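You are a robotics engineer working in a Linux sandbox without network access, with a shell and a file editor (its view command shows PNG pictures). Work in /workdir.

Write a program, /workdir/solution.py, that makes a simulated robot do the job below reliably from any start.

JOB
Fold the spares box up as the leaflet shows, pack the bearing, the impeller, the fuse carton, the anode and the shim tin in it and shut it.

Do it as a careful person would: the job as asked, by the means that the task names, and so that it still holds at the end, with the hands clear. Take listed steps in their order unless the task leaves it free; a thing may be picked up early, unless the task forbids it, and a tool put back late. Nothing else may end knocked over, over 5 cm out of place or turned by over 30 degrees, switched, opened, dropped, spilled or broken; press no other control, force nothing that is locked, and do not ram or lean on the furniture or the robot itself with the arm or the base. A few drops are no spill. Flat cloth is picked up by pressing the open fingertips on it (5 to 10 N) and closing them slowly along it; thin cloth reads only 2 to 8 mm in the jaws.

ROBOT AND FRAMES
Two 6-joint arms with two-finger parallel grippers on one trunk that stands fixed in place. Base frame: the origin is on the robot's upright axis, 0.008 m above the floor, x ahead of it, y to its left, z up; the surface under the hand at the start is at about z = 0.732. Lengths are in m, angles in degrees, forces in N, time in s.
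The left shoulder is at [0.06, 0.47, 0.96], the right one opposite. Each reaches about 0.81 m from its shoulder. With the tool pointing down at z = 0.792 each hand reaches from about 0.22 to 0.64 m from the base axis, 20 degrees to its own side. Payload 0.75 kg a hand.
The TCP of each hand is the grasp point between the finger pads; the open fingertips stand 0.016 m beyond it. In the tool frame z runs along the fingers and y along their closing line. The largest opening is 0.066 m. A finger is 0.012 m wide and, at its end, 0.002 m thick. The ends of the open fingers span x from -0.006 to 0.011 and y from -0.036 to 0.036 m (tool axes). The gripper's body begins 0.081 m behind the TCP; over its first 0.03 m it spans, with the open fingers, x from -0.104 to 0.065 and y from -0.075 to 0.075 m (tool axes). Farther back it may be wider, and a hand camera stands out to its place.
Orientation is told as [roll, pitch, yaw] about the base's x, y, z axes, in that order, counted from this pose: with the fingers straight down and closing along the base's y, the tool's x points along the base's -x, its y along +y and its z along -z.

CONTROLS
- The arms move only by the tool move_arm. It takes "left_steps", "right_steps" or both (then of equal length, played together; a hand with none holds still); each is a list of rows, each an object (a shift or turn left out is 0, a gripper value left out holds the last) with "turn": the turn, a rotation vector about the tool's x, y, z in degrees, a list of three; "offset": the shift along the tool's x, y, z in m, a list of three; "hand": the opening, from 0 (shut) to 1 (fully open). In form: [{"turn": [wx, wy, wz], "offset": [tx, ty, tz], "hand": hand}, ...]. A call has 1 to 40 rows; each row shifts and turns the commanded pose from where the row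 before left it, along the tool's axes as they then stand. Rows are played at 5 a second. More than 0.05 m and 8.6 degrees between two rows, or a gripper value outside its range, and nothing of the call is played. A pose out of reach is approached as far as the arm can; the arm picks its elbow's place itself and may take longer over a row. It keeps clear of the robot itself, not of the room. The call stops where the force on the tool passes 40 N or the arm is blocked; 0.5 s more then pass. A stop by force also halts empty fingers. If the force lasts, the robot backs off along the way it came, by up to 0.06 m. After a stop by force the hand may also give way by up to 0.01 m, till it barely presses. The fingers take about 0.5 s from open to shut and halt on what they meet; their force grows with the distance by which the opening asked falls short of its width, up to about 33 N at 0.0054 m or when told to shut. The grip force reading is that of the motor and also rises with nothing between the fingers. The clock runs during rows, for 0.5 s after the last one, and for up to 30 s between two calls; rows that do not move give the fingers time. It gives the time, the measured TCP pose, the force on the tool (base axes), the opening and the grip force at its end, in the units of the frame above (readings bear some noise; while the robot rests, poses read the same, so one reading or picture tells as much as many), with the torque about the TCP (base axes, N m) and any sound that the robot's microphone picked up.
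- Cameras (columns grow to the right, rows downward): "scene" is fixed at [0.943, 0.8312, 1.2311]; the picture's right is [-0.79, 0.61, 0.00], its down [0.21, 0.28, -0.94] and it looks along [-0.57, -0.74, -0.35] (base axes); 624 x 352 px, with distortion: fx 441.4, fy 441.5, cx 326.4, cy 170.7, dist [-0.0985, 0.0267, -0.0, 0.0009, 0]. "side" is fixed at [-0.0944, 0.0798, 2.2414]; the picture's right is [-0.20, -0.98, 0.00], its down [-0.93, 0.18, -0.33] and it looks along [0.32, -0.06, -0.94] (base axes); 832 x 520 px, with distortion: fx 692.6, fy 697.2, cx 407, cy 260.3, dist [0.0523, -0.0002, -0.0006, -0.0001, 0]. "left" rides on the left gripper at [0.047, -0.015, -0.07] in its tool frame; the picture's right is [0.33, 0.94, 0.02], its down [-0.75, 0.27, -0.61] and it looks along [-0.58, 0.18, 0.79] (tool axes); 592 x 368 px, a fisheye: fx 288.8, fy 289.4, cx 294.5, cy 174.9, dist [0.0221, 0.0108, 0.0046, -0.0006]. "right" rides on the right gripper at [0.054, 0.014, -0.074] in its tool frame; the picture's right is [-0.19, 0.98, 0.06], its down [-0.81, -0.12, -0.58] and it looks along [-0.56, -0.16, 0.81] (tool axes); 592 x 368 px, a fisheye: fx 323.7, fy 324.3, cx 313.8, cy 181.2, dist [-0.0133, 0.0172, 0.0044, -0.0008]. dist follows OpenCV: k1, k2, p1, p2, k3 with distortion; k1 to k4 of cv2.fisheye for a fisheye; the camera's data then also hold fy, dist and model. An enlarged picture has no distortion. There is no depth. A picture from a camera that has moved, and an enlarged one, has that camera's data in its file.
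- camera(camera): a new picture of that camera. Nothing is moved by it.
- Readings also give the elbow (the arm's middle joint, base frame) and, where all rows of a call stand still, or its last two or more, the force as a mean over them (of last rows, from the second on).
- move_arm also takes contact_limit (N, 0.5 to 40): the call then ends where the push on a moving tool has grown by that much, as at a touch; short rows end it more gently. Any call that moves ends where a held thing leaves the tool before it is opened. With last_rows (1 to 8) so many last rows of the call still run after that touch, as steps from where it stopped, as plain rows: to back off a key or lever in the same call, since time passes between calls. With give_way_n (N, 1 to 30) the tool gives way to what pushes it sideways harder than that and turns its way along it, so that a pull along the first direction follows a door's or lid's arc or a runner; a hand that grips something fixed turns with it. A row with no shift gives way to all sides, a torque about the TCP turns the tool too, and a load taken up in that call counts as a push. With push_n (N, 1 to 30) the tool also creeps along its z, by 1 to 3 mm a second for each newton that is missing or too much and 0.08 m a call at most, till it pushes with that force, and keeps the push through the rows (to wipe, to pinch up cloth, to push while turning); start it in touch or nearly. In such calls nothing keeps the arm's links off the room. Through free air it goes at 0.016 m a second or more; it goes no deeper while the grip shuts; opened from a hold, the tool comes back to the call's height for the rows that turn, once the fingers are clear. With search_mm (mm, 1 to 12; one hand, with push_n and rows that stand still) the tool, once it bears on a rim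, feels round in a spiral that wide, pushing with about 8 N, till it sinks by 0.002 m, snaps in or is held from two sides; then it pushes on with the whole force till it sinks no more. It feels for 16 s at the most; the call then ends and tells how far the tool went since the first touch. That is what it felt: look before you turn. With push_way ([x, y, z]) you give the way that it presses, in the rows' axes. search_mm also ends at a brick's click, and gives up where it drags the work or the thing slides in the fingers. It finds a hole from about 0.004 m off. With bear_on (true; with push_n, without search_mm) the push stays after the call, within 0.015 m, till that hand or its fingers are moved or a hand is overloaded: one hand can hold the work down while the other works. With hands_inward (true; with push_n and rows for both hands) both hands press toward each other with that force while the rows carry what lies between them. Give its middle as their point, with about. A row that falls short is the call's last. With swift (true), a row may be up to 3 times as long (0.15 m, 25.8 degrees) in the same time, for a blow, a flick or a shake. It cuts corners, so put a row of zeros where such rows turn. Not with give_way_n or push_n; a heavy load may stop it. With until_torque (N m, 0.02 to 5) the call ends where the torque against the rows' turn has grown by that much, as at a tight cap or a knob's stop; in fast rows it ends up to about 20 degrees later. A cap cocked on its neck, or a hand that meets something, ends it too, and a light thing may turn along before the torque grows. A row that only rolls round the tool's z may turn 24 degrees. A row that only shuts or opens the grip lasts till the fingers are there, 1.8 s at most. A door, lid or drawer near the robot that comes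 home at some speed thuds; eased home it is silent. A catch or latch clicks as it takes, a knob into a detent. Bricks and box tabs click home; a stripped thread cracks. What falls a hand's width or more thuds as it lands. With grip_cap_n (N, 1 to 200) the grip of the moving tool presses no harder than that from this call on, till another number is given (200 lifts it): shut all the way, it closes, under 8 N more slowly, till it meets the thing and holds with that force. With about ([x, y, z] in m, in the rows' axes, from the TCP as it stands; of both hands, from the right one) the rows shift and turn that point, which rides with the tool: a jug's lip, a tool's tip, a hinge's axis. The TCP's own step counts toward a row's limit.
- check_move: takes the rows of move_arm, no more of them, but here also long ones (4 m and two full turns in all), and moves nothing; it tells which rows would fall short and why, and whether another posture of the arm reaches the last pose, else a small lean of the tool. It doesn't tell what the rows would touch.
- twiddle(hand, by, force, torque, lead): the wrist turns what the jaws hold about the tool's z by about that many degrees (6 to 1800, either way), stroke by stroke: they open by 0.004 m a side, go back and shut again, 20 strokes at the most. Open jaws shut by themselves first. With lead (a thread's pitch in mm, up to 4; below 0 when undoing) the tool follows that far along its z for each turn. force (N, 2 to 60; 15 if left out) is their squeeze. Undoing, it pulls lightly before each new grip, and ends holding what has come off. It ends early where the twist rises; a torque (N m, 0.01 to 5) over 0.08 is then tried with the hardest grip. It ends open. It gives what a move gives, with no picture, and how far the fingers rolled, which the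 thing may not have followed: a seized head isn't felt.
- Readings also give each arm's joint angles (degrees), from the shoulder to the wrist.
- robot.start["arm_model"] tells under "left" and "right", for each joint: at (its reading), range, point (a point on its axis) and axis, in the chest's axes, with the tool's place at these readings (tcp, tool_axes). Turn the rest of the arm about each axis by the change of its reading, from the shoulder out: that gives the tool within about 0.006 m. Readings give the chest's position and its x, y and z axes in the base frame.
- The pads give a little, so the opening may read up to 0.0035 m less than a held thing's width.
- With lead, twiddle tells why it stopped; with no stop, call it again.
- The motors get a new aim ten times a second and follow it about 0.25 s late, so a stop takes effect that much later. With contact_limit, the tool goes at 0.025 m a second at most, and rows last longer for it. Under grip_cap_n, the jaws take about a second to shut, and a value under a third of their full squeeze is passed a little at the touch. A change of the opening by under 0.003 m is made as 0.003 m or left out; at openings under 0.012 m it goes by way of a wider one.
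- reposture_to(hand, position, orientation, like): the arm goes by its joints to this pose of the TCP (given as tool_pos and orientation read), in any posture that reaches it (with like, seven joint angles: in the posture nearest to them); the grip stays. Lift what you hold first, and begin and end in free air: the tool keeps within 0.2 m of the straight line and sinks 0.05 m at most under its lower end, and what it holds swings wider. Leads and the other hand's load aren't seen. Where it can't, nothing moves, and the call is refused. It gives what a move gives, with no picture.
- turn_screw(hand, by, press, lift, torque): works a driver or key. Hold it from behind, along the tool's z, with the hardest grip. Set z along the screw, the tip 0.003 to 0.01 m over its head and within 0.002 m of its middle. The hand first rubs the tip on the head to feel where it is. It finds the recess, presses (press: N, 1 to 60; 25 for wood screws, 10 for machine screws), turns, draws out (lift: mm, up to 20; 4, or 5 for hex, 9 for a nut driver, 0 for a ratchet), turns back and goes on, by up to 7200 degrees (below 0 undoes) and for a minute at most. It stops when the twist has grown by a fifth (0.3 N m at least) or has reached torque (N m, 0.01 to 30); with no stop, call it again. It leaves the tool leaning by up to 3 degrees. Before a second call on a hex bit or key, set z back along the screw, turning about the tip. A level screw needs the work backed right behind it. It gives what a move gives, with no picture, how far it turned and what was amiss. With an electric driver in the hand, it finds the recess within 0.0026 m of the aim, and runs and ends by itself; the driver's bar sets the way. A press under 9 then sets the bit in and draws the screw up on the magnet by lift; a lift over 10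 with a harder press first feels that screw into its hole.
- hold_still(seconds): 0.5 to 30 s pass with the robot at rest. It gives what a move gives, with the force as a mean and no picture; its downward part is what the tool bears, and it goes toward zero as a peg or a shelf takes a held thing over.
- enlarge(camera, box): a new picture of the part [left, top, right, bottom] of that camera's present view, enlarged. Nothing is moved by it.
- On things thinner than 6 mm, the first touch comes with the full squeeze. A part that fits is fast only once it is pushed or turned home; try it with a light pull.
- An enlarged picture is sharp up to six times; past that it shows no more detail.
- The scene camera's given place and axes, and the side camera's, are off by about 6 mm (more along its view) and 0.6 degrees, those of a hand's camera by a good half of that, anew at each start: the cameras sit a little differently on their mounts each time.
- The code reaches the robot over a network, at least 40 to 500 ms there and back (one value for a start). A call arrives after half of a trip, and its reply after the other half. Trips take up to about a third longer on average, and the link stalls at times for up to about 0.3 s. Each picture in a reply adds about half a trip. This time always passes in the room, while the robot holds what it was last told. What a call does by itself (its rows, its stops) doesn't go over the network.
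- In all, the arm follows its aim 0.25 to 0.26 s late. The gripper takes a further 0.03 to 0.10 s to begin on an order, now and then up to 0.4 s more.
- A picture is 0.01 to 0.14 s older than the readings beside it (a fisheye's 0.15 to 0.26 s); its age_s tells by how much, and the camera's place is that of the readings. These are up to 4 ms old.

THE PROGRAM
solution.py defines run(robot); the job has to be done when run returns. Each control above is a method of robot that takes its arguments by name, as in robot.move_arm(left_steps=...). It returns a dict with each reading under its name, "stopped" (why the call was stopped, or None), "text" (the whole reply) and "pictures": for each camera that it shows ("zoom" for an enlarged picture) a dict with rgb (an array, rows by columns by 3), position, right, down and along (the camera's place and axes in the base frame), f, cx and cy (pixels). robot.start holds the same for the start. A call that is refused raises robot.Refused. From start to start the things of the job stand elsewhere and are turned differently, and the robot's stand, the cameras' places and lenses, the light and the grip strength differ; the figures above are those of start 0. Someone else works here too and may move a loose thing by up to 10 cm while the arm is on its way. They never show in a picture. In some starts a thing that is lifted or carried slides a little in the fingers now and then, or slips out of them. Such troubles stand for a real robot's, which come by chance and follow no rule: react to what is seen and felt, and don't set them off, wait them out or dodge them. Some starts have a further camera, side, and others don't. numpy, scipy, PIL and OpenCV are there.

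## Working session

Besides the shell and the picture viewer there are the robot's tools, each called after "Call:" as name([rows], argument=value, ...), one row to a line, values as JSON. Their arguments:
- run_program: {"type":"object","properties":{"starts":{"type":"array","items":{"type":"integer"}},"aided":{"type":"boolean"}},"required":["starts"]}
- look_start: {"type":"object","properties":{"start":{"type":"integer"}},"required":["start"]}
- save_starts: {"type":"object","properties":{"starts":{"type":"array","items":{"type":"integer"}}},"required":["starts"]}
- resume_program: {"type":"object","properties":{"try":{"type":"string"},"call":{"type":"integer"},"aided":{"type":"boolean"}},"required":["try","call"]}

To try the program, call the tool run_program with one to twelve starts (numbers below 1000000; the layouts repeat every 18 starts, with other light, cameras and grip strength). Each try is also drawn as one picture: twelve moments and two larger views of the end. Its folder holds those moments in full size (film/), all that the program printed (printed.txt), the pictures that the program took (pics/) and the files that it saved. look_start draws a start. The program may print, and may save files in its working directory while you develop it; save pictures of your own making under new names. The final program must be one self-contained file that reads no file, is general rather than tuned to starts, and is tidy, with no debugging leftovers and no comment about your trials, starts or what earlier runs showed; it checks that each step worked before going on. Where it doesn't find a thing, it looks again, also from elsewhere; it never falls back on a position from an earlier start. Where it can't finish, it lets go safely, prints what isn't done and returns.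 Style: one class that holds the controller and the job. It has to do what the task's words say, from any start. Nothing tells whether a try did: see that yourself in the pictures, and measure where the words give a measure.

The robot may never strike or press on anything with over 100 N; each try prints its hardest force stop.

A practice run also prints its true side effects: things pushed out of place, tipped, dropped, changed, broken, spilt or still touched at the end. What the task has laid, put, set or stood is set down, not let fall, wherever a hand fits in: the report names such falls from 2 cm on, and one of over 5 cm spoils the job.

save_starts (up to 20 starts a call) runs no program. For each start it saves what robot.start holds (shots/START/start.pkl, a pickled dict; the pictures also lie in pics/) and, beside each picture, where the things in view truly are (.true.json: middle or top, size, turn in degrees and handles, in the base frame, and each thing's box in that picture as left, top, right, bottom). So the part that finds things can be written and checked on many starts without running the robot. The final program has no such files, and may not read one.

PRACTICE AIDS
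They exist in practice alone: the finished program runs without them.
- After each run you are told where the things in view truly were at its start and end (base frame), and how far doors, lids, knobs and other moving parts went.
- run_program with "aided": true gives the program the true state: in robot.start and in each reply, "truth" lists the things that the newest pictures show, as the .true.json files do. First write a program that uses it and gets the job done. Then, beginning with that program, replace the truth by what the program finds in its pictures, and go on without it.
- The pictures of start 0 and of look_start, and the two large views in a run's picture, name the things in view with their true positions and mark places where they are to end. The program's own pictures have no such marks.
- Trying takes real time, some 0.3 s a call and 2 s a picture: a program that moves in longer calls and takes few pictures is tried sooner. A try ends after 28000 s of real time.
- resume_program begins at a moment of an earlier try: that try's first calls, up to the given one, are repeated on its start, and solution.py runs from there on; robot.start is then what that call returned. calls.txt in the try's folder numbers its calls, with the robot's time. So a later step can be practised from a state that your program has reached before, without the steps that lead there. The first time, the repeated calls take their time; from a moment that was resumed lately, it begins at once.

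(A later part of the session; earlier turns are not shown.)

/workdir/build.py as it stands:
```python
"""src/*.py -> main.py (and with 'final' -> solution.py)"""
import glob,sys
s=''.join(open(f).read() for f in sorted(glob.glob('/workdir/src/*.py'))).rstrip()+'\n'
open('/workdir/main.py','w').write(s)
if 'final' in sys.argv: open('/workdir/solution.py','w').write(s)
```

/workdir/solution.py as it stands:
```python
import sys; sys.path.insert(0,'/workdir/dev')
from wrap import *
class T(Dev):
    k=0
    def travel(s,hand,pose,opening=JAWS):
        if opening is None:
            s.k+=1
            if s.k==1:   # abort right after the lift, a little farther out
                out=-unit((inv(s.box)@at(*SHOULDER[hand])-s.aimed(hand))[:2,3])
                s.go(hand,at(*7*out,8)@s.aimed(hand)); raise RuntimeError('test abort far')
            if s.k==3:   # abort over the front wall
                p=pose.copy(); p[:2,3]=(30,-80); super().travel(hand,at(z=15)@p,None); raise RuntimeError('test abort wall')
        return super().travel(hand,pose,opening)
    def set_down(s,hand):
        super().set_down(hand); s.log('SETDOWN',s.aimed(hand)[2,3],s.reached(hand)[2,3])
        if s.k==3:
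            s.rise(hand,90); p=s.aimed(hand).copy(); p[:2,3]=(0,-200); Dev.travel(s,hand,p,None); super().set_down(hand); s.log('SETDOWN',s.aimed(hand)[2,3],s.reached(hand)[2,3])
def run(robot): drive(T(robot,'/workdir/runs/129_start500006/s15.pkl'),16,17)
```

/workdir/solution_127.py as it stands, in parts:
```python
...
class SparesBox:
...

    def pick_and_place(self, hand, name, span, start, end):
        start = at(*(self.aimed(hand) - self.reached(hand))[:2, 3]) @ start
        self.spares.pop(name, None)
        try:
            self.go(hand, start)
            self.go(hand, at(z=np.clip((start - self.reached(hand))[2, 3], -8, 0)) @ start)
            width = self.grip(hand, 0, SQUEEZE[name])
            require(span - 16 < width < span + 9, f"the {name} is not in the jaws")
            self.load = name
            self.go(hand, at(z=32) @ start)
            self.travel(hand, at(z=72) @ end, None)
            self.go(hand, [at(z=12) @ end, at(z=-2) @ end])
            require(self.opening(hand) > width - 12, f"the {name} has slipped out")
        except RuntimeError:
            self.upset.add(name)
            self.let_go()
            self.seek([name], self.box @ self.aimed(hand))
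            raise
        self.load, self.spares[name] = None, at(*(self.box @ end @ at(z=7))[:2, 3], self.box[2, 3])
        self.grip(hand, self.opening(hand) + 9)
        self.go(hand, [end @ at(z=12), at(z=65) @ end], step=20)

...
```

```bash
cd /workdir && cp solution_127.py solution.py; grep -v "^DET\|view/travel" runs/131_start500006/log.txt | cut -c1-130 | sed 's/@4,-*0,-2,-*0//; s/pick_and_place/pp/g' | sed -n 5,85p
```

```text
570 r pp/grip [ 237 -288   15] w52 N22 P-1   F [10  2  1] e43
571 r transfer/pp [ 232 -287   36] w52 N22 P-2   F [ 28   9 -11] e46
572 r pp/travel [ 240 -288   48] w52 N22 P-0   F [-28 -11   4] e41
573 l let_go/grip [ 61 486 257] w66 N0 P11   F [ 9 -4  2] e117
574 r set_down/set_down [ 240 -288   42] w52 N22 P-2   F [-26  -9   3] e41
575 r set_down/set_down [ 240 -288   36] w52 N22 P-2   F [-26  -9   4] e40
576 r set_down/set_down [ 240 -288   30] w52 N21 P-2   F [-26  -8   5] e40
577 r set_down/set_down [ 239 -288   23] w52 N22 P-2   F [3 0 2] e41
578 r set_down/set_down [ 237 -288   17] w52 N23 P-3   F [8 3 1] e41
579 r set_down/set_down [ 237 -288   15] w52 N22 P-2   F [22  8  2] e42
580 r set_down/set_down [ 237 -288   15] w52 N22 P-0   F [23  7  4] e43
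581 r set_down/set_down [ 235 -288   15] w52 N22 P5   F [28  7 -6] e45
SETDOWN 5.500000000000114 14.792119913185047
582 r let_go/grip [ 234 -289   15] w66 N0 P5   F [13  3 -5] e45
583 r let_go/rise [ 231 -288   74] w66 N0 P0   F [24  7 -7] e48
584 r travel/anchor [ 231 -288   73] w0 N0 P0   F [24  8 -7] e48
585 r travel/travel [  97 -281  158] w66 N0 P0   F [14  7 -3] e75
SEEK True 1 ['shim tin', 'anode']
FAIL 16 test abort far
588 r travel/travel [ 41  19 164] w66 N0 P0   F [-16 -16  -4] e58
590 r travel/travel [-76  22 166] w66 N0 P-0   F [10 11 -1] e77
592 r travel/travel [-34 -70 170] w66 N0 P-1   F [-16 -12  -4] e69
593 LOOK q0.96 1s [0 0 0] nbe98/84
594 r travel/travel [ 190 -283   80] w66 N0 P-1   F [-9 -4  3] e50
596 r transfer/approach [ 232 -287   39] w66 N0 P1   F [-23  -6   5] e46
598 r transfer/pp [ 234 -288   13] w66 N0 P-1   F [-25  -6   7] e44
599 r transfer/pp [ 234 -288   13] w66 N0 P-1   F [-23  -6   7] e44
600 r pp/grip [ 236 -287   15] w52 N23 P-1   F [-8 -2  4] e44
601 r transfer/pp [ 231 -287   37] w52 N23 P-2   F [ 25   6 -12] e46
602 r travel/travel [ 156 -241   71] w52 N23 P-7   F [18  8 -8] e60
603 r travel/travel [  -2 -236   84] w52 N23 P0   F [12  9 -8] e95
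604 r transfer/pp [   1 -236   16] w52 N23 P4   F [-11 -11  10] e94
605 r pp/grip [   1 -235   11] w61 N0 P-0   F [-10  -9   6] e94
606 r transfer/pp [   0 -236   79] w61 N0 P0   F [-3 -2 -6] e95
607 r travel/travel [ -16 -225   87] w66 N0 P3   F [-1  0 -6] e91
609 r travel/travel [ -11 -243   84] w66 N0 P-1   F [-15  -4   0] e88
611 r transfer/approach [  -1 -236   29] w56 N0 P1   F [-14  -5   3] e87
613 r transfer/pp [  -2 -235    3] w56 N0 P1   F [1 0 3] e87
614 r transfer/pp [  -2 -236    3] w56 N0 P1   F [2 0 3] e87
615 r pp/grip [  -2 -235    1] w30 N23 P-0   F [-1  0  3] e88
616 r transfer/pp [  -2 -236   32] w30 N23 P-1   F [ -3  -2 -10] e87
617 r travel/travel [ 28 -79  90] w30 N24 P-3   F [-20 -14  -3] e57
618 l let_go/grip [ 61 487 257] w66 N0 P12   F [ 9 -4  1] e117
619 r set_down/set_down [ 27 -79  83] w30 N23 P-1   F [-7 -5  0] e58
620 r set_down/set_down [ 28 -79  78] w30 N22 P-2   F [5 3 4] e58
621 r set_down/set_down [ 28 -79  72] w30 N23 P-2   F [5 3 3] e59
622 r set_down/set_down [ 27 -79  66] w30 N23 P-2   F [5 3 2] e59
623 r set_down/set_down [ 27 -80  59] w30 N23 P-1   F [7 3 3] e60
624 r set_down/set_down [ 27 -80  54] w30 N23 P-0   F [4 4 4] e60
625 r set_down/set_down [ 28 -79  54] w30 N23 P5   F [6 4 9] e60
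626 r set_down/set_down [ 29 -78  53] w30 N23 P8   F [ 8  3 16] e60
SETDOWN 45.65296679486448 53.477396774614704
627 r set_down/rise [ 28 -80  86] w30 N23 P-1   F [ -3  -2 -10] e58
628 r set_down/travel [  -2 -198   86] w30 N23 P-5   F [20  8 -4] e73
629 r set_down/set_down [  -2 -199   81] w30 N23 P-0   F [4 2 4] e74
630 r set_down/set_down [  -2 -200   75] w30 N23 P-1   F [4 2 3] e74
631 r set_down/set_down [  -2 -200   69] w30 N23 P-0   F [4 2 2] e75
632 r set_down/set_down [  -2 -200   62] w30 N23 P-1   F [4 2 4] e75
633 r set_down/set_down [  -3 -200   57] w30 N22 P-0   F [4 1 3] e75
634 r set_down/set_down [  -3 -200   51] w30 N23 P2   F [4 2 3] e76
635 r set_down/set_down [  -3 -200   45] w30 N22 P-1   F [3 1 3] e76
636 r set_down/set_down [  -3 -200   39] w30 N22 P1   F [4 3 2] e76
637 r set_down/set_down [  -2 -200   33] w30 N23 P-1   F [4 2 3] e76
638 r set_down/set_down [  -2 -200   27] w30 N23 P-0   F [5 2 4] e76
639 r set_down/set_down [  -2 -200   20] w30 N23 P-1   F [4 2 3] e76
640 r set_down/set_down [  -3 -200   14] w30 N23 P-1   F [4 3 3] e77
641 r set_down/set_down [  -3 -200    9] w30 N23 P1   F [2 2 3] e77
642 r set_down/set_down [  -4 -200    2] w30 N23 P-0   F [0 1 2] e77
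SETDOWN 6.000000000001933 1.7952188666482698
643 r let_go/grip [  -3 -200    1] w54 N0 P-1   F [7 2 3] e77
644 r let_go/rise [  -1 -201   75] w54 N0 P3   F [-4 -1 -7] e74
645 r travel/travel [ -23 -206  178] w66 N0 P4   F [12  9 -1] e83
SEEK True 1 ['shim tin', 'anode']
FAIL 16 test abort wall
648 r travel/travel [  0  27 181] w66 N0 P4   F [-10 -14  -2] e76
650 r travel/anchor [  3  29 182] w0 N0 P0   F [-11 -16  -3] e75
651 r travel/travel [-87   0 184] w66 N0 P2   F [ 5 14 -1] e107
653 r travel/travel [-45 -78 173] w66 N0 P-3   F [-13 -10  -4] e85
654 LOOK q0.96 1s [0 1 0] nbe98/84
655 r travel/travel [  -5 -212   84] w66 N0 P-2  @4,-1,-2,-0 F [-17  -6  -1] e74
657 r transfer/approach [  -5 -199   29] w56 N0 P-2  @4,-1,-2,-0 F [5 2 5] e77
```

```bash
cd /workdir && python3 build.py final && cp solution.py solution_132.py && rm -rf src_132 && cp -r src src_132 && python3 -c "import solution"
```

```text
(no output)
```

Call:
run_program(starts=[74,92,380,381,382,383,384,385,386,387,388,389])

```text
start 74: the program ran to its end; ended at 1853 s after 693 calls; force stops 0; side effects: none; picture: runs/132_start74/film.png
truly, at the start (base frame, m): spares box middle [0.464, -0.074, 0.75], turned 30.0 degrees; bearing middle [0.558, 0.352, 0.759], turned 147.0 degrees; spares box inside top [0.463, -0.072, 0.751], turned 30.0 degrees; impeller middle [0.29, 0.448, 0.759], turned 40.0 degrees; fuse carton middle [0.607, -0.324, 0.758], turned -31.0 degrees; anode middle [0.777, -0.229, 0.758], turned -60.0 degrees; shim tin middle [0.742, -0.372, 0.758], turned 136.0 degrees; spares box lid middle [0.361, 0.106, 0.75], turned to 0.0 degrees (shut 90.0, open 0.0); spares box lid flap middle [0.313, 0.19, 0.75], turned to 0.0 degrees (shut 90.0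, open 0.0); spares box left lid wing middle [0.263, 0.054, 0.75], turned to 0.0 degrees (shut 90.0, open 0.0); spares box right lid wing middle [0.456, 0.164, 0.75], turned to 0.0 degrees (shut 90.0, open 0.0); spares box back wall middle [0.411, 0.018, 0.75], turned to -0.0 degrees (shut 90.0, open 0.0); spares box left back ear middle [0.306, -0.042, 0.75], turned to 0.0 degrees (shut 90.0, open 0.0); spares box right back ear middle [0.517, 0.078, 0.75], turned to 0.0 degrees (shut 90.0, open 0.0); spares box left side middle [0.358, -0.134, 0.75], turned to 0.0 degrees (shut 90.0, open 0.0); spares box right side middle [0.569, -0.014, 0.75], turned to 0.0 degrees (shut 90.0, open 0.0)
truly, at the end (base frame, m): spares box middle [0.443, -0.057, 0.75], turned 26.0 degrees; bearing middle [0.381, -0.053, 0.762], turned 164.0 degrees; spares box inside top [0.443, -0.055, 0.751], turned 26.0 degrees; impeller middle [0.445, -0.055, 0.762], turned -125.0 degrees; fuse carton middle [0.413, -0.107, 0.761], turned 138.0 degrees; anode middle [0.498, -0.065, 0.761], turned -3.0 degrees; shim tin middle [0.469, -0.007, 0.761], turned 177.0 degrees; spares box left front ear middle [0.417, -0.157, 0.775], turned to 89.6 degrees (shut 90.0, open 0.0); spares box wall top middle [0.478, -0.127, 0.799], turned to 89.6 degrees (shut 90.0, open 0.0); spares box left side middle [0.356, -0.099, 0.775], turned to 89.2 degrees (shut 90.0, open 0.0); spares box left lid wing middle [0.359, -0.093, 0.78], turned to 91.3 degrees (shut 90.0, open 0.0); spares box front wall middle [0.479, -0.13, 0.775], turned to 89.4 degrees (shut 90.0, open 0.0); spares box lid flap middle [0.474, -0.12, 0.779], turned to 87.0 degrees (shut 90.0, open 0.0); spares box inner wall middle [0.476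, -0.124, 0.775], turned to 89.5 degrees (shut 90.0, open 0.0); spares box lid middle [0.44, -0.05, 0.799], turned to 92.6 degrees (shut 90.0, open 0.0)
truly, parts that move: spares box lid turns from 90 (shut) to 0 (open) degrees: 0 at the start, -1.8 to 92.6 on the way, 92.6 at the end; spares box lid flap turns from 90 (shut) to 0 (open) degrees: 0 at the start, -16.9 to 103.8 on the way, 87 at the end; spares box left lid wing turns from 90 (shut) to 0 (open) degrees: 0 at the start, 0 to 172 on the way, 91.3 at the end; spares box right lid wing turns from 90 (shut) to 0 (open) degrees: 0 at the start, 0 to 172 on the way, 91.4 at the end; spares box back wall turns from 90 (shut) to 0 (open) degrees: -0 at the start, -0 to 90.9 on the way, 87.4 at the end; spares box left back ear turns from 90 (shut) to 0 (open) degrees: 0 at the start, -27.9 to 172 on the way, 89.4 at the end; spares box right back ear turns from 90 (shut) to 0 (open) degrees: 0 at the start, -12.3 to 172 on the way, 89.4 at the end; spares box left side turns from 90 (shut) to 0 (open) degrees: 0 at the start, 0 to 146.8 on the way, 89.2 at the end
A try to pack the shim tin failed: stopped in row 4 (right hand): the held thing left the tool; the commanded pose is now the measured one
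A try to pack the shim tin failed: stopped in row 1 (right hand): the held thing left the tool; the commanded pose is now the measured one
The box is packed and shut.

start 92: the program ran to its end; ended at 1757 s after 666 calls; force stops 0; side effects: none; picture: runs/132_start92/film.png
truly, at the start (base frame, m): spares box middle [0.464, -0.074, 0.746], turned 30.0 degrees; bearing middle [0.558, 0.352, 0.755], turned 147.0 degrees; spares box inside top [0.463, -0.072, 0.747], turned 30.0 degrees; impeller middle [0.29, 0.448, 0.755], turned 40.0 degrees; fuse carton middle [0.607, -0.324, 0.754], turned -31.0 degrees; anode middle [0.777, -0.229, 0.754], turned -60.0 degrees; shim tin middle [0.742, -0.372, 0.754], turned 136.0 degrees; spares box lid flap middle [0.313, 0.19, 0.746], turned to 0.0 degrees (shut 90.0, open 0.0); spares box lid middle [0.361, 0.106, 0.746], turned to 0.0 degrees (shut 90.0, open 0.0); spares box left lid wing middle [0.263, 0.054, 0.746], turned to 0.0 degrees (shut 90.0, open 0.0); spares box right lid wing middle [0.456, 0.164, 0.746], turned to 0.0 degrees (shut 90.0, open 0.0); spares box back wall middle [0.411, 0.018, 0.746], turned to -0.0 degrees (shut 90.0, open 0.0); spares box left back ear middle [0.306, -0.042, 0.746], turned to 0.0 degrees (shut 90.0, open 0.0); spares box right back ear middle [0.517, 0.078, 0.746], turned to 0.0 degrees (shut 90.0, open 0.0); spares box left side middle [0.358, -0.134, 0.746], turned to 0.0 degrees (shut 90.0, open 0.0); spares box right side middle [0.569, -0.014, 0.746], turned to 0.0 degrees (shut 90.0, open 0.0)
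truly, at the end (base frame, m): spares box middle [0.446, -0.056, 0.746], turned 26.0 degrees; bearing middle [0.384, -0.048, 0.758], turned 165.0 degrees; spares box inside top [0.445, -0.054, 0.747], turned 26.0 degrees; impeller middle [0.446, -0.058, 0.758], turned -122.0 degrees; fuse carton middle [0.416, -0.107, 0.757], turned 146.0 degrees; anode middle [0.505, -0.06, 0.757], turned -124.0 degrees; shim tin middle [0.476, 0.001, 0.757], turned -151.0 degrees; spares box left front ear middle [0.419, -0.156, 0.771], turned to 89.6 degrees (shut 90.0, open 0.0); spares box wall top middle [0.48, -0.127, 0.795], turned to 90.0 degrees (shut 90.0, open 0.0); spares box left side middle [0.359, -0.098, 0.77], turned to 89.2 degrees (shut 90.0, open 0.0); spares box left lid wing middle [0.362, -0.092, 0.776], turned to 92.0 degrees (shut 90.0, open 0.0); spares box front wall middle [0.481, -0.13, 0.77], turned to 89.4 degrees (shut 90.0, open 0.0); spares box lid flap middle [0.476, -0.119, 0.775], turned to 87.1 degrees (shut 90.0, open 0.0); spares box inner wall middle [0.478, -0.123, 0.771], turned to 89.2 degrees (shut 90.0, open 0.0); spares box lid middle [0.443, -0.05, 0.795], turned to 92.5 degrees (shut 90.0, open 0.0)
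truly, parts that move: spares box lid flap turns from 90 (shut) to 0 (open) degrees: 0 at the start, -17.4 to 102.1 on the way, 87.1 at the end; spares box lid turns from 90 (shut) to 0 (open) degrees: 0 at the start, -2.7 to 92.5 on the way, 92.5 at the end; spares box left lid wing turns from 90 (shut) to 0 (open) degrees: 0 at the start, 0 to 172 on the way, 92 at the end; spares box right lid wing turns from 90 (shut) to 0 (open) degrees: 0 at the start, 0 to 172 on the way, 91.8 at the end; spares box back wall turns from 90 (shut) to 0 (open) degrees: -0 at the start, -0.1 to 91 on the way, 87.4 at the end; spares box left back ear turns from 90 (shut) to 0 (open) degrees: 0 at the start, -26.7 to 172 on the way, 89.5 at the end; spares box right back ear turns from 90 (shut) to 0 (open) degrees: 0 at the start, -10.4 to 172 on the way, 89.7 at the end; spares box left side turns from 90 (shut) to 0 (open) degrees: 0 at the start, 0 to 146.1 on the way, 89.2 at the end
The box is packed and shut.

start 380: the program ran to its end; ended at 1777 s after 611 calls; force stops 0; side effects: none; picture: runs/132_start380/film.png
truly, at the start (base frame, m): spares box middle [0.464, -0.074, 0.747], turned 30.0 degrees; bearing middle [0.558, 0.352, 0.756], turned 147.0 degrees; spares box inside top [0.463, -0.072, 0.748], turned 30.0 degrees; impeller middle [0.29, 0.448, 0.756], turned 40.0 degrees; fuse carton middle [0.607, -0.324, 0.755], turned -31.0 degrees; anode middle [0.777, -0.229, 0.755], turned -60.0 degrees; shim tin middle [0.742, -0.372, 0.755], turned 136.0 degrees; spares box lid middle [0.361, 0.106, 0.747], turned to 0.0 degrees (shut 90.0, open 0.0); spares box lid flap middle [0.313, 0.19, 0.747], turned to 0.0 degrees (shut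 90.0, open 0.0); spares box left lid wing middle [0.263, 0.054, 0.747], turned to 0.0 degrees (shut 90.0, open 0.0); spares box back wall middle [0.411, 0.018, 0.747], turned to -0.0 degrees (shut 90.0, open 0.0); spares box right lid wing middle [0.456, 0.164, 0.747], turned to 0.0 degrees (shut 90.0, open 0.0); spares box left back ear middle [0.306, -0.042, 0.747], turned to 0.0 degrees (shut 90.0, open 0.0); spares box left front ear middle [0.412, -0.227, 0.747], turned to -0.0 degrees (shut 90.0, open 0.0); spares box right back ear middle [0.517, 0.078, 0.747], turned to 0.0 degrees (shut 90.0, open 0.0); spares box left side middle [0.358, -0.134, 0.747], turned to 0.0 degrees (shut 90.0, open 0.0)
truly, at the end (base frame, m): spares box middle [0.444, -0.057, 0.747], turned 25.0 degrees; bearing middle [0.386, -0.045, 0.759], turned -122.0 degrees; spares box inside top [0.443, -0.056, 0.748], turned 25.0 degrees; impeller middle [0.447, -0.061, 0.759], turned 114.0 degrees; fuse carton middle [0.408, -0.105, 0.758], turned -20.0 degrees; anode middle [0.5, -0.064, 0.758], turned -125.0 degrees; shim tin middle [0.473, -0.004, 0.758], turned -128.0 degrees; spares box left front ear middle [0.415, -0.157, 0.772], turned to 89.6 degrees (shut 90.0, open 0.0); spares box wall top middle [0.477, -0.129, 0.796], turned to 88.8 degrees (shut 90.0, open 0.0); spares box left side middle [0.356, -0.098, 0.772], turned to 89.2 degrees (shut 90.0, open 0.0); spares box left lid wing middle [0.359, -0.092, 0.777], turned to 92.8 degrees (shut 90.0, open 0.0); spares box front wall middle [0.478, -0.132, 0.772], turned to 89.4 degrees (shut 90.0, open 0.0); spares box lid flap middle [0.473, -0.121, 0.776], turned to 87.3 degrees (shut 90.0, open 0.0); spares box inner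 wall middle [0.475, -0.125, 0.772], turned to 90.4 degrees (shut 90.0, open 0.0); spares box lid middle [0.441, -0.051, 0.796], turned to 92.3 degrees (shut 90.0, open 0.0)
truly, parts that move: spares box lid turns from 90 (shut) to 0 (open) degrees: 0 at the start, -1.7 to 92.3 on the way, 92.3 at the end; spares box lid flap turns from 90 (shut) to 0 (open) degrees: 0 at the start, -17.1 to 101.4 on the way, 87.3 at the end; spares box left lid wing turns from 90 (shut) to 0 (open) degrees: 0 at the start, 0 to 172 on the way, 92.8 at the end; spares box back wall turns from 90 (shut) to 0 (open) degrees: -0 at the start, -0 to 91 on the way, 87.4 at the end; spares box right lid wing turns from 90 (shut) to 0 (open) degrees: 0 at the start, 0 to 172 on the way, 93.2 at the end; spares box left back ear turns from 90 (shut) to 0 (open) degrees: 0 at the start, -27.9 to 172 on the way, 89.4 at the end; spares box left front ear turns from 90 (shut) to 0 (open) degrees: -0 at the start, -27.9 to 172 on the way, 89.6 at the end; spares box right back ear turns from 90 (shut) to 0 (open) degrees: 0 at the start, -8.6 to 172 on the way, 89.4 at the end
The box is packed and shut.

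start 381: the program ran to its end; ended at 2050 s after 690 calls; force stops 0; side effects: none; picture: runs/132_start381/film.png
truly, at the start (base frame, m): spares box middle [0.415, 0.009, 0.739], turned 35.0 degrees; bearing middle [0.433, 0.349, 0.748], turned 124.0 degrees; spares box inside top [0.414, 0.011, 0.741], turned 35.0 degrees; impeller middle [0.564, -0.253, 0.748], turned -74.0 degrees; fuse carton middle [0.646, -0.128, 0.748], turned 37.0 degrees; anode middle [0.257, 0.433, 0.747], turned -125.0 degrees; shim tin middle [0.657, -0.245, 0.748], turned -173.0 degrees; spares box right back ear middle [0.452, 0.166, 0.739], turned to 0.0 degrees (shut 90.0, open 0.0); spares box right lid wing middle [0.383, 0.245, 0.739], turned to 0.0 degrees (shut 90.0, open 0.0); spares box back wall middle [0.353, 0.096, 0.739], turned to -0.0 degrees (shut 90.0, open 0.0); spares box lid middle [0.294, 0.178, 0.739], turned to 0.0 degrees (shut 90.0, open 0.0); spares box right side middle [0.513, 0.08, 0.739], turned to 0.0 degrees (shut 90.0, open 0.0); spares box lid flap middle [0.238, 0.257, 0.739], turned to 0.0 degrees (shut 90.0, open 0.0); spares box left front ear middle [0.378, -0.148, 0.739], turned to -0.0 degrees (shut 90.0, open 0.0); spares box left side middle [0.316, -0.061, 0.739], turned to 0.0 degrees (shut 90.0, open 0.0); spares box left lid wing middle [0.202, 0.116, 0.739], turned to 0.0 degrees (shut 90.0, open 0.0)
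truly, at the end (base frame, m): spares box middle [0.429, -0.075, 0.739], turned 8.0 degrees; bearing middle [0.379, -0.046, 0.751], turned 100.0 degrees; spares box inside top [0.429, -0.073, 0.741], turned 8.0 degrees; impeller middle [0.381, -0.113, 0.751], turned -38.0 degrees; fuse carton middle [0.482, -0.092, 0.751], turned 83.0 degrees; anode middle [0.429, -0.079, 0.75], turned -82.0 degrees; shim tin middle [0.472, -0.034, 0.751], turned -109.0 degrees; spares box left front ear middle [0.372, -0.161, 0.764], turned to 89.6 degrees (shut 90.0, open 0.0); spares box wall top middle [0.439, -0.153, 0.788], turned to 88.8 degrees (shut 90.0, open 0.0); spares box front wall middle [0.44, -0.156, 0.764], turned to 89.4 degrees (shut 90.0, open 0.0); spares box inner wall middle [0.439, -0.149, 0.764], turned to 90.4 degrees (shut 90.0, open 0.0); spares box lid flap middle [0.438, -0.144, 0.767], turned to 86.8 degrees (shut 90.0, open 0.0); spares box left side middle [0.333, -0.087, 0.764], turned to 89.3 degrees (shut 90.0, open 0.0); spares box left lid wing middle [0.339, -0.083, 0.769], turned to 95.0 degrees (shut 90.0, open 0.0); spares box right front ear middle [0.506, -0.143, 0.764], turned to 89.6 degrees (shut 90.0, open 0.0); spares box lid middle [0.428, -0.068, 0.788], turned to 92.8 degrees (shut 90.0, open 0.0)
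truly, parts that move: spares box right back ear turns from 90 (shut) to 0 (open) degrees: 0 at the start, -13.4 to 172 on the way, 89.8 at the end; spares box right lid wing turns from 90 (shut) to 0 (open) degrees: 0 at the start, 0 to 172 on the way, 93 at the end; spares box back wall turns from 90 (shut) to 0 (open) degrees: -0 at the start, -0 to 90.9 on the way, 87.5 at the end; spares box lid turns from 90 (shut) to 0 (open) degrees: 0 at the start, -1.6 to 92.8 on the way, 92.8 at the end; spares box right side turns from 90 (shut) to 0 (open) degrees: 0 at the start, 0 to 141 on the way, 90 at the end; spares box lid flap turns from 90 (shut) to 0 (open) degrees: 0 at the start, -41.1 to 112.1 on the way, 86.8 at the end; spares box left front ear turns from 90 (shut) to 0 (open) degrees: -0 at the start, -11.8 to 172 on the way, 89.6 at the end; spares box left side turns from 90 (shut) to 0 (open) degrees: 0 at the start, 0 to 140.2 on the way, 89.3 at the end
A try to roll the front wall over and lock its tabs failed: the inner wall has not come along
The box is packed and shut.

start 382: the program ran to its end; ended at 1629 s after 597 calls; force stops 0; side effects: none; picture: runs/132_start382/film.png
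truly, at the start (base frame, m): spares box middle [0.326, -0.084, 0.75], turned 3.0 degrees; bearing middle [0.323, -0.407, 0.759], turned 136.0 degrees; spares box inside top [0.326, -0.083, 0.752], turned 3.0 degrees; impeller middle [0.401, -0.387, 0.759], turned 66.0 degrees; fuse carton middle [0.491, -0.451, 0.759], turned -120.0 degrees; anode middle [0.455, 0.272, 0.758], turned -22.0 degrees; shim tin middle [0.552, 0.155, 0.759], turned -145.0 degrees; spares box back wall middle [0.321, 0.022, 0.75], turned to -0.0 degrees (shut 90.0, open 0.0); spares box right back ear middle [0.442, 0.026, 0.75], turned to 0.0 degrees (shut 90.0, open 0.0); spares box lid middle [0.317, 0.123, 0.75], turned to 0.0 degrees (shut 90.0, open 0.0); spares box right lid wing middle [0.427, 0.131, 0.75], turned to 0.0 degrees (shut 90.0, open 0.0); spares box right side middle [0.447, -0.079, 0.75], turned to 0.0 degrees (shut 90.0, open 0.0); spares box left back ear middle [0.2, 0.016, 0.75], turned to 0.0 degrees (shut 90.0, open 0.0); spares box left lid wing middle [0.206, 0.121, 0.75], turned to 0.0 degrees (shut 90.0, open 0.0); spares box inner wall middle [0.333, -0.246, 0.75], turned to -0.0 degrees (shut 90.0, open 0.0); spares box left side middle [0.205, -0.09, 0.75], turned to 0.0 degrees (shut 90.0, open 0.0)
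truly, at the end (base frame, m): spares box middle [0.352, -0.004, 0.75], turned 16.0 degrees; bearing middle [0.312, -0.047, 0.762], turned -150.0 degrees; spares box inside top [0.351, -0.002, 0.752], turned 16.0 degrees; impeller middle [0.298, 0.013, 0.762], turned 0.0 degrees; fuse carton middle [0.403, -0.016, 0.762], turned 46.0 degrees; anode middle [0.389, 0.045, 0.761], turned -119.0 degrees; shim tin middle [0.351, -0.001, 0.762], turned 106.0 degrees; spares box left front ear middle [0.308, -0.098, 0.775], turned to 89.6 degrees (shut 90.0, open 0.0); spares box wall top middle [0.373, -0.08, 0.8], turned to 88.9 degrees (shut 90.0, open 0.0); spares box front wall middle [0.374, -0.083, 0.775], turned to 89.4 degrees (shut 90.0, open 0.0); spares box inner wall middle [0.372, -0.076, 0.775], turned to 90.2 degrees (shut 90.0, open 0.0); spares box back wall middle [0.329, 0.075, 0.775], turned to 87.5 degrees (shut 90.0, open 0.0); spares box right back ear middle [0.397, 0.09, 0.774], turned to 90.2 degrees (shut 90.0, open 0.0); spares box lid flap middle [0.371, -0.072, 0.777], turned to 86.5 degrees (shut 90.0, open 0.0); leaflet middle [0.588, -0.144, 0.882], turned -94.0 degrees; spares box left back ear middle [0.264, 0.053, 0.775], turned to 89.5 degrees (shut 90.0, open 0.0)
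truly, parts that move: spares box back wall turns from 90 (shut) to 0 (open) degrees: -0 at the start, -0 to 90.8 on the way, 87.5 at the end; spares box right back ear turns from 90 (shut) to 0 (open) degrees: 0 at the start, -3.2 to 172 on the way, 90.2 at the end; spares box lid turns from 90 (shut) to 0 (open) degrees: 0 at the start, -2.8 to 93.2 on the way, 93.2 at the end; spares box right lid wing turns from 90 (shut) to 0 (open) degrees: 0 at the start, 0 to 172 on the way, 92.1 at the end; spares box right side turns from 90 (shut) to 0 (open) degrees: 0 at the start, 0 to 136.1 on the way, 91.1 at the end; spares box left back ear turns from 90 (shut) to 0 (open) degrees: 0 at the start, -27.9 to 172 on the way, 89.5 at the end; spares box left lid wing turns from 90 (shut) to 0 (open) degrees: 0 at the start, 0 to 172 on the way, 94.9 at the end; spares box inner wall turns from 90 (shut) to 0 (open) degrees: -0 at the start, -0 to 110.9 on the way, 90.2 at the end
The box is packed and shut.

start 383: the program ran to its end; ended at 1617 s after 583 calls; force stops 0; side effects: none; picture: runs/132_start383/film.png
truly, at the start (base frame, m): spares box middle [0.363, -0.234, 0.737], turned 7.0 degrees; bearing middle [0.649, -0.39, 0.746], turned 46.0 degrees; spares box inside top [0.363, -0.232, 0.739], turned 7.0 degrees; impeller middle [0.48, 0.186, 0.746], turned -111.0 degrees; fuse carton middle [0.401, 0.303, 0.746], turned 103.0 degrees; anode middle [0.519, -0.41, 0.745], turned -55.0 degrees; shim tin middle [0.447, -0.489, 0.746], turned 22.0 degrees; spares box lid middle [0.338, -0.028, 0.737], turned to 0.0 degrees (shut 90.0, open 0.0); spares box lid flap middle [0.326, 0.068, 0.737], turned to 0.0 degrees (shut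 90.0, open 0.0); spares box left lid wing middle [0.227, -0.039, 0.737], turned to 0.0 degrees (shut 90.0, open 0.0); spares box back wall middle [0.35, -0.128, 0.737], turned to -0.0 degrees (shut 90.0, open 0.0); spares box right lid wing middle [0.447, -0.011, 0.737], turned to 0.0 degrees (shut 90.0, open 0.0); spares box left back ear middle [0.23, -0.144, 0.737], turned to 0.0 degrees (shut 90.0, open 0.0); spares box inner wall middle [0.383, -0.394, 0.737], turned to -0.0 degrees (shut 90.0, open 0.0); spares box right back ear middle [0.47, -0.114, 0.737], turned to 0.0 degrees (shut 90.0, open 0.0); spares box wall top middle [0.38, -0.367, 0.737], turned to -0.0 degrees (shut 90.0, open 0.0)
truly, at the end (base frame, m): spares box middle [0.353, -0.107, 0.737], turned -10.0 degrees; bearing middle [0.301, -0.127, 0.749], turned -149.0 degrees; spares box inside top [0.353, -0.105, 0.739], turned -10.0 degrees; impeller middle [0.315, -0.064, 0.749], turned -146.0 degrees; fuse carton middle [0.403, -0.089, 0.749], turned -70.0 degrees; anode middle [0.389, -0.15, 0.748], turned 19.0 degrees; shim tin middle [0.357, -0.108, 0.749], turned 170.0 degrees; spares box wall top middle [0.338, -0.184, 0.786], turned to 90.6 degrees (shut 90.0, open 0.0); spares box front wall middle [0.338, -0.187, 0.762], turned to 89.4 degrees (shut 90.0, open 0.0); spares box inner wall middle [0.339, -0.18, 0.762], turned to 88.6 degrees (shut 90.0, open 0.0); spares box lid flap middle [0.34, -0.176, 0.765], turned to 86.8 degrees (shut 90.0, open 0.0); spares box right front ear middle [0.404, -0.196, 0.762], turned to 89.6 degrees (shut 90.0, open 0.0); spares box left front ear middle [0.272, -0.172, 0.762], turned to 89.6 degrees (shut 90.0, open 0.0); spares box lid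 middle [0.354, -0.1, 0.786], turned to 92.8 degrees (shut 90.0, open 0.0); spares box right lid wing middle [0.443, -0.119, 0.767], turned to 93.7 degrees (shut 90.0, open 0.0); spares box left lid wing middle [0.264, -0.086, 0.767], turned to 92.3 degrees (shut 90.0, open 0.0)
truly, parts that move: spares box lid turns from 90 (shut) to 0 (open) degrees: 0 at the start, -2.9 to 92.8 on the way, 92.8 at the end; spares box lid flap turns from 90 (shut) to 0 (open) degrees: 0 at the start, -30.9 to 115.8 on the way, 86.8 at the end; spares box left lid wing turns from 90 (shut) to 0 (open) degrees: 0 at the start, 0 to 172 on the way, 92.3 at the end; spares box back wall turns from 90 (shut) to 0 (open) degrees: -0 at the start, -0.2 to 90.8 on the way, 87.5 at the end; spares box right lid wing turns from 90 (shut) to 0 (open) degrees: 0 at the start, -0.1 to 172 on the way, 93.7 at the end; spares box left back ear turns from 90 (shut) to 0 (open) degrees: 0 at the start, -30.3 to 172 on the way, 89.4 at the end; spares box inner wall turns from 90 (shut) to 0 (open) degrees: -0 at the start, -0.9 to 111.3 on the way, 88.6 at the end; spares box right back ear turns from 90 (shut) to 0 (open) degrees: 0 at the start, -12.3 to 172 on the way, 89.4 at the end
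The box is packed and shut.

start 384: the program ran to its end; ended at 1618 s after 588 calls; force stops 0; side effects: none; picture: runs/132_start384/film.png
truly, at the start (base frame, m): spares box middle [0.365, -0.108, 0.75], turned 14.0 degrees; bearing middle [0.356, -0.343, 0.759], turned -179.0 degrees; spares box inside top [0.364, -0.106, 0.751], turned 14.0 degrees; impeller middle [0.464, 0.384, 0.759], turned -5.0 degrees; fuse carton middle [0.506, -0.291, 0.758], turned 50.0 degrees; anode middle [0.505, -0.368, 0.758], turned -78.0 degrees; shim tin middle [0.583, 0.241, 0.759], turned 171.0 degrees; spares box wall top middle [0.397, -0.238, 0.75], turned to -0.0 degrees (shut 90.0, open 0.0); spares box inner wall middle [0.403, -0.265, 0.75], turned to -0.0 degrees (shut 90.0, open 0.0); spares box front wall middle [0.39, -0.211, 0.75], turned to -0.0 degrees (shut 90.0, open 0.0); spares box right front ear middle [0.508, -0.183, 0.75], turned to -0.0 degrees (shut 90.0, open 0.0); spares box left front ear middle [0.273, -0.241, 0.75], turned to -0.0 degrees (shut 90.0, open 0.0); spares box right side middle [0.482, -0.079, 0.75], turned to 0.0 degrees (shut 90.0, open 0.0); spares box lid middle [0.315, 0.093, 0.75], turned to 0.0 degrees (shut 90.0, open 0.0); spares box left lid wing middle [0.207, 0.07, 0.75], turned to 0.0 degrees (shut 90.0, open 0.0); spares box left side middle [0.247, -0.137, 0.75], turned to 0.0 degrees (shut 90.0, open 0.0)
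truly, at the end (base frame, m): spares box middle [0.371, -0.073, 0.75], turned 7.0 degrees; bearing middle [0.324, -0.11, 0.762], turned -6.0 degrees; spares box inside top [0.371, -0.072, 0.751], turned 7.0 degrees; impeller middle [0.318, -0.044, 0.762], turned 108.0 degrees; fuse carton middle [0.42, -0.09, 0.761], turned 126.0 degrees; anode middle [0.363, -0.071, 0.761], turned -82.0 degrees; shim tin middle [0.413, -0.028, 0.762], turned -168.0 degrees; spares box wall top middle [0.381, -0.151, 0.799], turned to 87.3 degrees (shut 90.0, open 0.0); spares box left front ear middle [0.313, -0.159, 0.775], turned to 89.6 degrees (shut 90.0, open 0.0); spares box front wall middle [0.381, -0.155, 0.775], turned to 89.4 degrees (shut 90.0, open 0.0); spares box inner wall middle [0.38, -0.147, 0.775], turned to 91.9 degrees (shut 90.0, open 0.0); spares box lid flap middle [0.379, -0.143, 0.778], turned to 86.8 degrees (shut 90.0, open 0.0); spares box right front ear middle [0.448, -0.143, 0.775], turned to 89.6 degrees (shut 90.0, open 0.0); spares box left side middle [0.275, -0.085, 0.775], turned to 89.3 degrees (shut 90.0, open 0.0); spares box left lid wing middle [0.28, -0.081, 0.78], turned to 92.4 degrees (shut 90.0, open 0.0); spares box lid middle [0.37, -0.066, 0.799], turned to 92.9 degrees (shut 90.0, open 0.0)
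truly, parts that move: spares box wall top turns from 90 (shut) to 0 (open) degrees: -0 at the start, -0 to 97.5 on the way, 87.3 at the end; spares box inner wall turns from 90 (shut) to 0 (open) degrees: -0 at the start, -0.4 to 111 on the way, 91.9 at the end; spares box front wall turns from 90 (shut) to 0 (open) degrees: -0 at the start, -0.1 to 91.4 on the way, 89.4 at the end; spares box right front ear turns from 90 (shut) to 0 (open) degrees: -0 at the start, -7.2 to 172 on the way, 89.6 at the end; spares box left front ear turns from 90 (shut) to 0 (open) degrees: -0 at the start, -28.1 to 172 on the way, 89.6 at the end; spares box right side turns from 90 (shut) to 0 (open) degrees: 0 at the start, 0 to 138.1 on the way, 89.3 at the end; spares box lid turns from 90 (shut) to 0 (open) degrees: 0 at the start, -1.6 to 92.9 on the way, 92.9 at the end; spares box left lid wing turns from 90 (shut) to 0 (open) degrees: 0 at the start, 0 to 172 on the way, 92.4 at the end
The box is packed and shut.

start 385: the program ran to its end; ended at 1711 s after 599 calls; force stops 0; side effects: none; picture: runs/132_start385/film.png
truly, at the start (base frame, m): spares box middle [0.342, -0.163, 0.742], turned 1.0 degrees; bearing middle [0.292, 0.259, 0.75], turned -64.0 degrees; spares box inside top [0.342, -0.161, 0.743], turned 1.0 degrees; impeller middle [0.545, 0.281, 0.751], turned -51.0 degrees; fuse carton middle [0.301, -0.493, 0.75], turned -4.0 degrees; anode middle [0.406, -0.549, 0.75], turned -177.0 degrees; shim tin middle [0.391, -0.405, 0.75], turned 110.0 degrees; spares box inner wall middle [0.346, -0.324, 0.742], turned to -0.0 degrees (shut 90.0, open 0.0); spares box lid middle [0.337, 0.044, 0.742], turned to 0.0 degrees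 (shut 90.0, open 0.0); spares box wall top middle [0.346, -0.297, 0.742], turned to -0.0 degrees (shut 90.0, open 0.0); spares box left lid wing middle [0.226, 0.045, 0.742], turned to 0.0 degrees (shut 90.0, open 0.0); spares box back wall middle [0.339, -0.057, 0.742], turned to -0.0 degrees (shut 90.0, open 0.0); spares box left back ear middle [0.218, -0.06, 0.742], turned to 0.0 degrees (shut 90.0, open 0.0); spares box front wall middle [0.345, -0.269, 0.742], turned to -0.0 degrees (shut 90.0, open 0.0); spares box lid flap middle [0.334, 0.141, 0.742], turned to 0.0 degrees (shut 90.0, open 0.0); spares box right lid wing middle [0.448, 0.05, 0.742], turned to 0.0 degrees (shut 90.0, open 0.0)
truly, at the end (base frame, m): spares box middle [0.366, -0.095, 0.742], turned 1.0 degrees; bearing middle [0.314, -0.058, 0.753], turned 102.0 degrees; spares box inside top [0.366, -0.094, 0.743], turned 1.0 degrees; impeller middle [0.363, -0.093, 0.754], turned 1.0 degrees; fuse carton middle [0.315, -0.128, 0.753], turned 151.0 degrees; anode middle [0.415, -0.129, 0.753], turned 91.0 degrees; shim tin middle [0.414, -0.059, 0.753], turned -123.0 degrees; spares box wall top middle [0.367, -0.174, 0.791], turned to 84.6 degrees (shut 90.0, open 0.0); spares box left front ear middle [0.3, -0.175, 0.767], turned to 89.6 degrees (shut 90.0, open 0.0); spares box front wall middle [0.368, -0.177, 0.766], turned to 89.4 degrees (shut 90.0, open 0.0); spares box inner wall middle [0.367, -0.17, 0.767], turned to 94.6 degrees (shut 90.0, open 0.0); spares box lid flap middle [0.367, -0.166, 0.77], turned to 88.5 degrees (shut 90.0, open 0.0); spares box right front ear middle [0.435, -0.173, 0.767], turned to 89.6 degrees (shut 90.0, open 0.0); spares box lid middle [0.366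, -0.089, 0.79], turned to 91.4 degrees (shut 90.0, open 0.0); spares box left lid wing middle [0.275, -0.094, 0.772], turned to 92.6 degrees (shut 90.0, open 0.0); spares box left side middle [0.27, -0.097, 0.766], turned to 89.2 degrees (shut 90.0, open 0.0)
truly, parts that move: spares box inner wall turns from 90 (shut) to 0 (open) degrees: -0 at the start, -0.2 to 110.2 on the way, 94.6 at the end; spares box lid turns from 90 (shut) to 0 (open) degrees: 0 at the start, -1.9 to 91.4 on the way, 91.4 at the end; spares box wall top turns from 90 (shut) to 0 (open) degrees: -0 at the start, -0 to 97.2 on the way, 84.6 at the end; spares box left lid wing turns from 90 (shut) to 0 (open) degrees: 0 at the start, 0 to 172 on the way, 92.6 at the end; spares box back wall turns from 90 (shut) to 0 (open) degrees: -0 at the start, -0.1 to 90.9 on the way, 88.8 at the end; spares box left back ear turns from 90 (shut) to 0 (open) degrees: 0 at the start, -18.1 to 172 on the way, 89.6 at the end; spares box front wall turns from 90 (shut) to 0 (open) degrees: -0 at the start, -0.1 to 91.4 on the way, 89.4 at the end; spares box lid flap turns from 90 (shut) to 0 (open) degrees: 0 at the start, -29.4 to 120.5 on the way, 88.5 at the end
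The box is packed and shut.

start 386: the program ran to its end; ended at 2170 s after 750 calls; force stops 1, the hardest at 40 N; side effects: none; picture: runs/132_start386/film.png
truly, at the start (base frame, m): spares box middle [0.253, -0.146, 0.75], turned -4.0 degrees; bearing middle [0.284, -0.447, 0.759], turned 117.0 degrees; spares box inside top [0.253, -0.144, 0.752], turned -4.0 degrees; impeller middle [0.387, 0.228, 0.759], turned 144.0 degrees; fuse carton middle [0.586, 0.069, 0.759], turned 133.0 degrees; anode middle [0.372, -0.484, 0.758], turned 162.0 degrees; shim tin middle [0.352, -0.605, 0.759], turned -105.0 degrees; spares box back wall middle [0.261, -0.04, 0.75], turned to -0.0 degrees (shut 90.0, open 0.0); spares box right back ear middle [0.381, -0.049, 0.75], turned to 0.0 degrees (shut 90.0, open 0.0); spares box lid middle [0.268, 0.061, 0.75], turned to 0.0 degrees (shut 90.0, open 0.0); spares box right lid wing middle [0.379, 0.056, 0.75], turned to 0.0 degrees (shut 90.0, open 0.0); spares box right side middle [0.374, -0.154, 0.75], turned to 0.0 degrees (shut 90.0, open 0.0); spares box left back ear middle [0.14, -0.032, 0.75], turned to 0.0 degrees (shut 90.0, open 0.0); spares box left lid wing middle [0.158, 0.072, 0.75], turned to 0.0 degrees (shut 90.0, open 0.0); spares box left side middle [0.132, -0.137, 0.75], turned to 0.0 degrees (shut 90.0, open 0.0); spares box lid flap middle [0.275, 0.157, 0.75], turned to 0.0 degrees (shut 90.0, open 0.0)
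truly, at the end (base frame, m): spares box middle [0.331, 0.006, 0.75], turned -8.0 degrees; bearing middle [0.276, -0.02, 0.762], turned 165.0 degrees; spares box inside top [0.331, 0.008, 0.752], turned -8.0 degrees; impeller middle [0.284, 0.046, 0.762], turned 36.0 degrees; fuse carton middle [0.377, 0.033, 0.762], turned -159.0 degrees; anode middle [0.374, -0.032, 0.761], turned 82.0 degrees; shim tin middle [0.324, 0.007, 0.762], turned -155.0 degrees; leaflet middle [0.541, -0.245, 0.882], turned -101.0 degrees; spares box left back ear middle [0.273, 0.093, 0.775], turned to 89.4 degrees (shut 90.0, open 0.0); spares box wall top middle [0.32, -0.072, 0.8], turned to 89.7 degrees (shut 90.0, open 0.0); spares box back wall middle [0.342, 0.088, 0.775], turned to 87.5 degrees (shut 90.0, open 0.0); spares box front wall middle [0.32, -0.075, 0.775], turned to 89.4 degrees (shut 90.0, open 0.0); spares box right front ear middle [0.387, -0.081, 0.775], turned to 89.6 degrees (shut 90.0, open 0.0); spares box inner wall middle [0.321, -0.068, 0.775], turned to 89.5 degrees (shut 90.0, open 0.0); spares box lid flap middle [0.321, -0.063, 0.778], turned to 86.7 degrees (shut 90.0, open 0.0); spares box right back ear middle [0.41, 0.075, 0.775], turned to 89.4 degrees (shut 90.0, open 0.0)
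truly, parts that move: spares box back wall turns from 90 (shut) to 0 (open) degrees: -0 at the start, -0.2 to 90.9 on the way, 87.5 at the end; spares box right back ear turns from 90 (shut) to 0 (open) degrees: 0 at the start, -16.6 to 172 on the way, 89.4 at the end; spares box lid turns from 90 (shut) to 0 (open) degrees: 0 at the start, -2.4 to 93 on the way, 93 at the end; spares box right lid wing turns from 90 (shut) to 0 (open) degrees: 0 at the start, 0 to 172 on the way, 95.2 at the end; spares box right side turns from 90 (shut) to 0 (open) degrees: 0 at the start, 0 to 142.3 on the way, 89.3 at the end; spares box left back ear turns from 90 (shut) to 0 (open) degrees: 0 at the start, -26.5 to 172 on the way, 89.4 at the end; spares box left lid wing turns from 90 (shut) to 0 (open) degrees: 0 at the start, 0 to 172 on the way, 93.1 at the end; spares box left side turns from 90 (shut) to 0 (open) degrees: 0 at the start, 0 to 146 on the way, 89.8 at the end
A try to fold in the far front ear failed: stopped in row 1 (left hand): the force on the tool passed its limit at 40 N (the readings are from after the stop); the commanded pose is now the measured one
A try to pack the fuse carton failed: stopped in row 1 (left hand): the held thing left the tool; the commanded pose is now the measured one
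The box is packed and shut.

start 387: the program ran to its end; ended at 1702 s after 591 calls; force stops 0; side effects: none; picture: runs/132_start387/film.png
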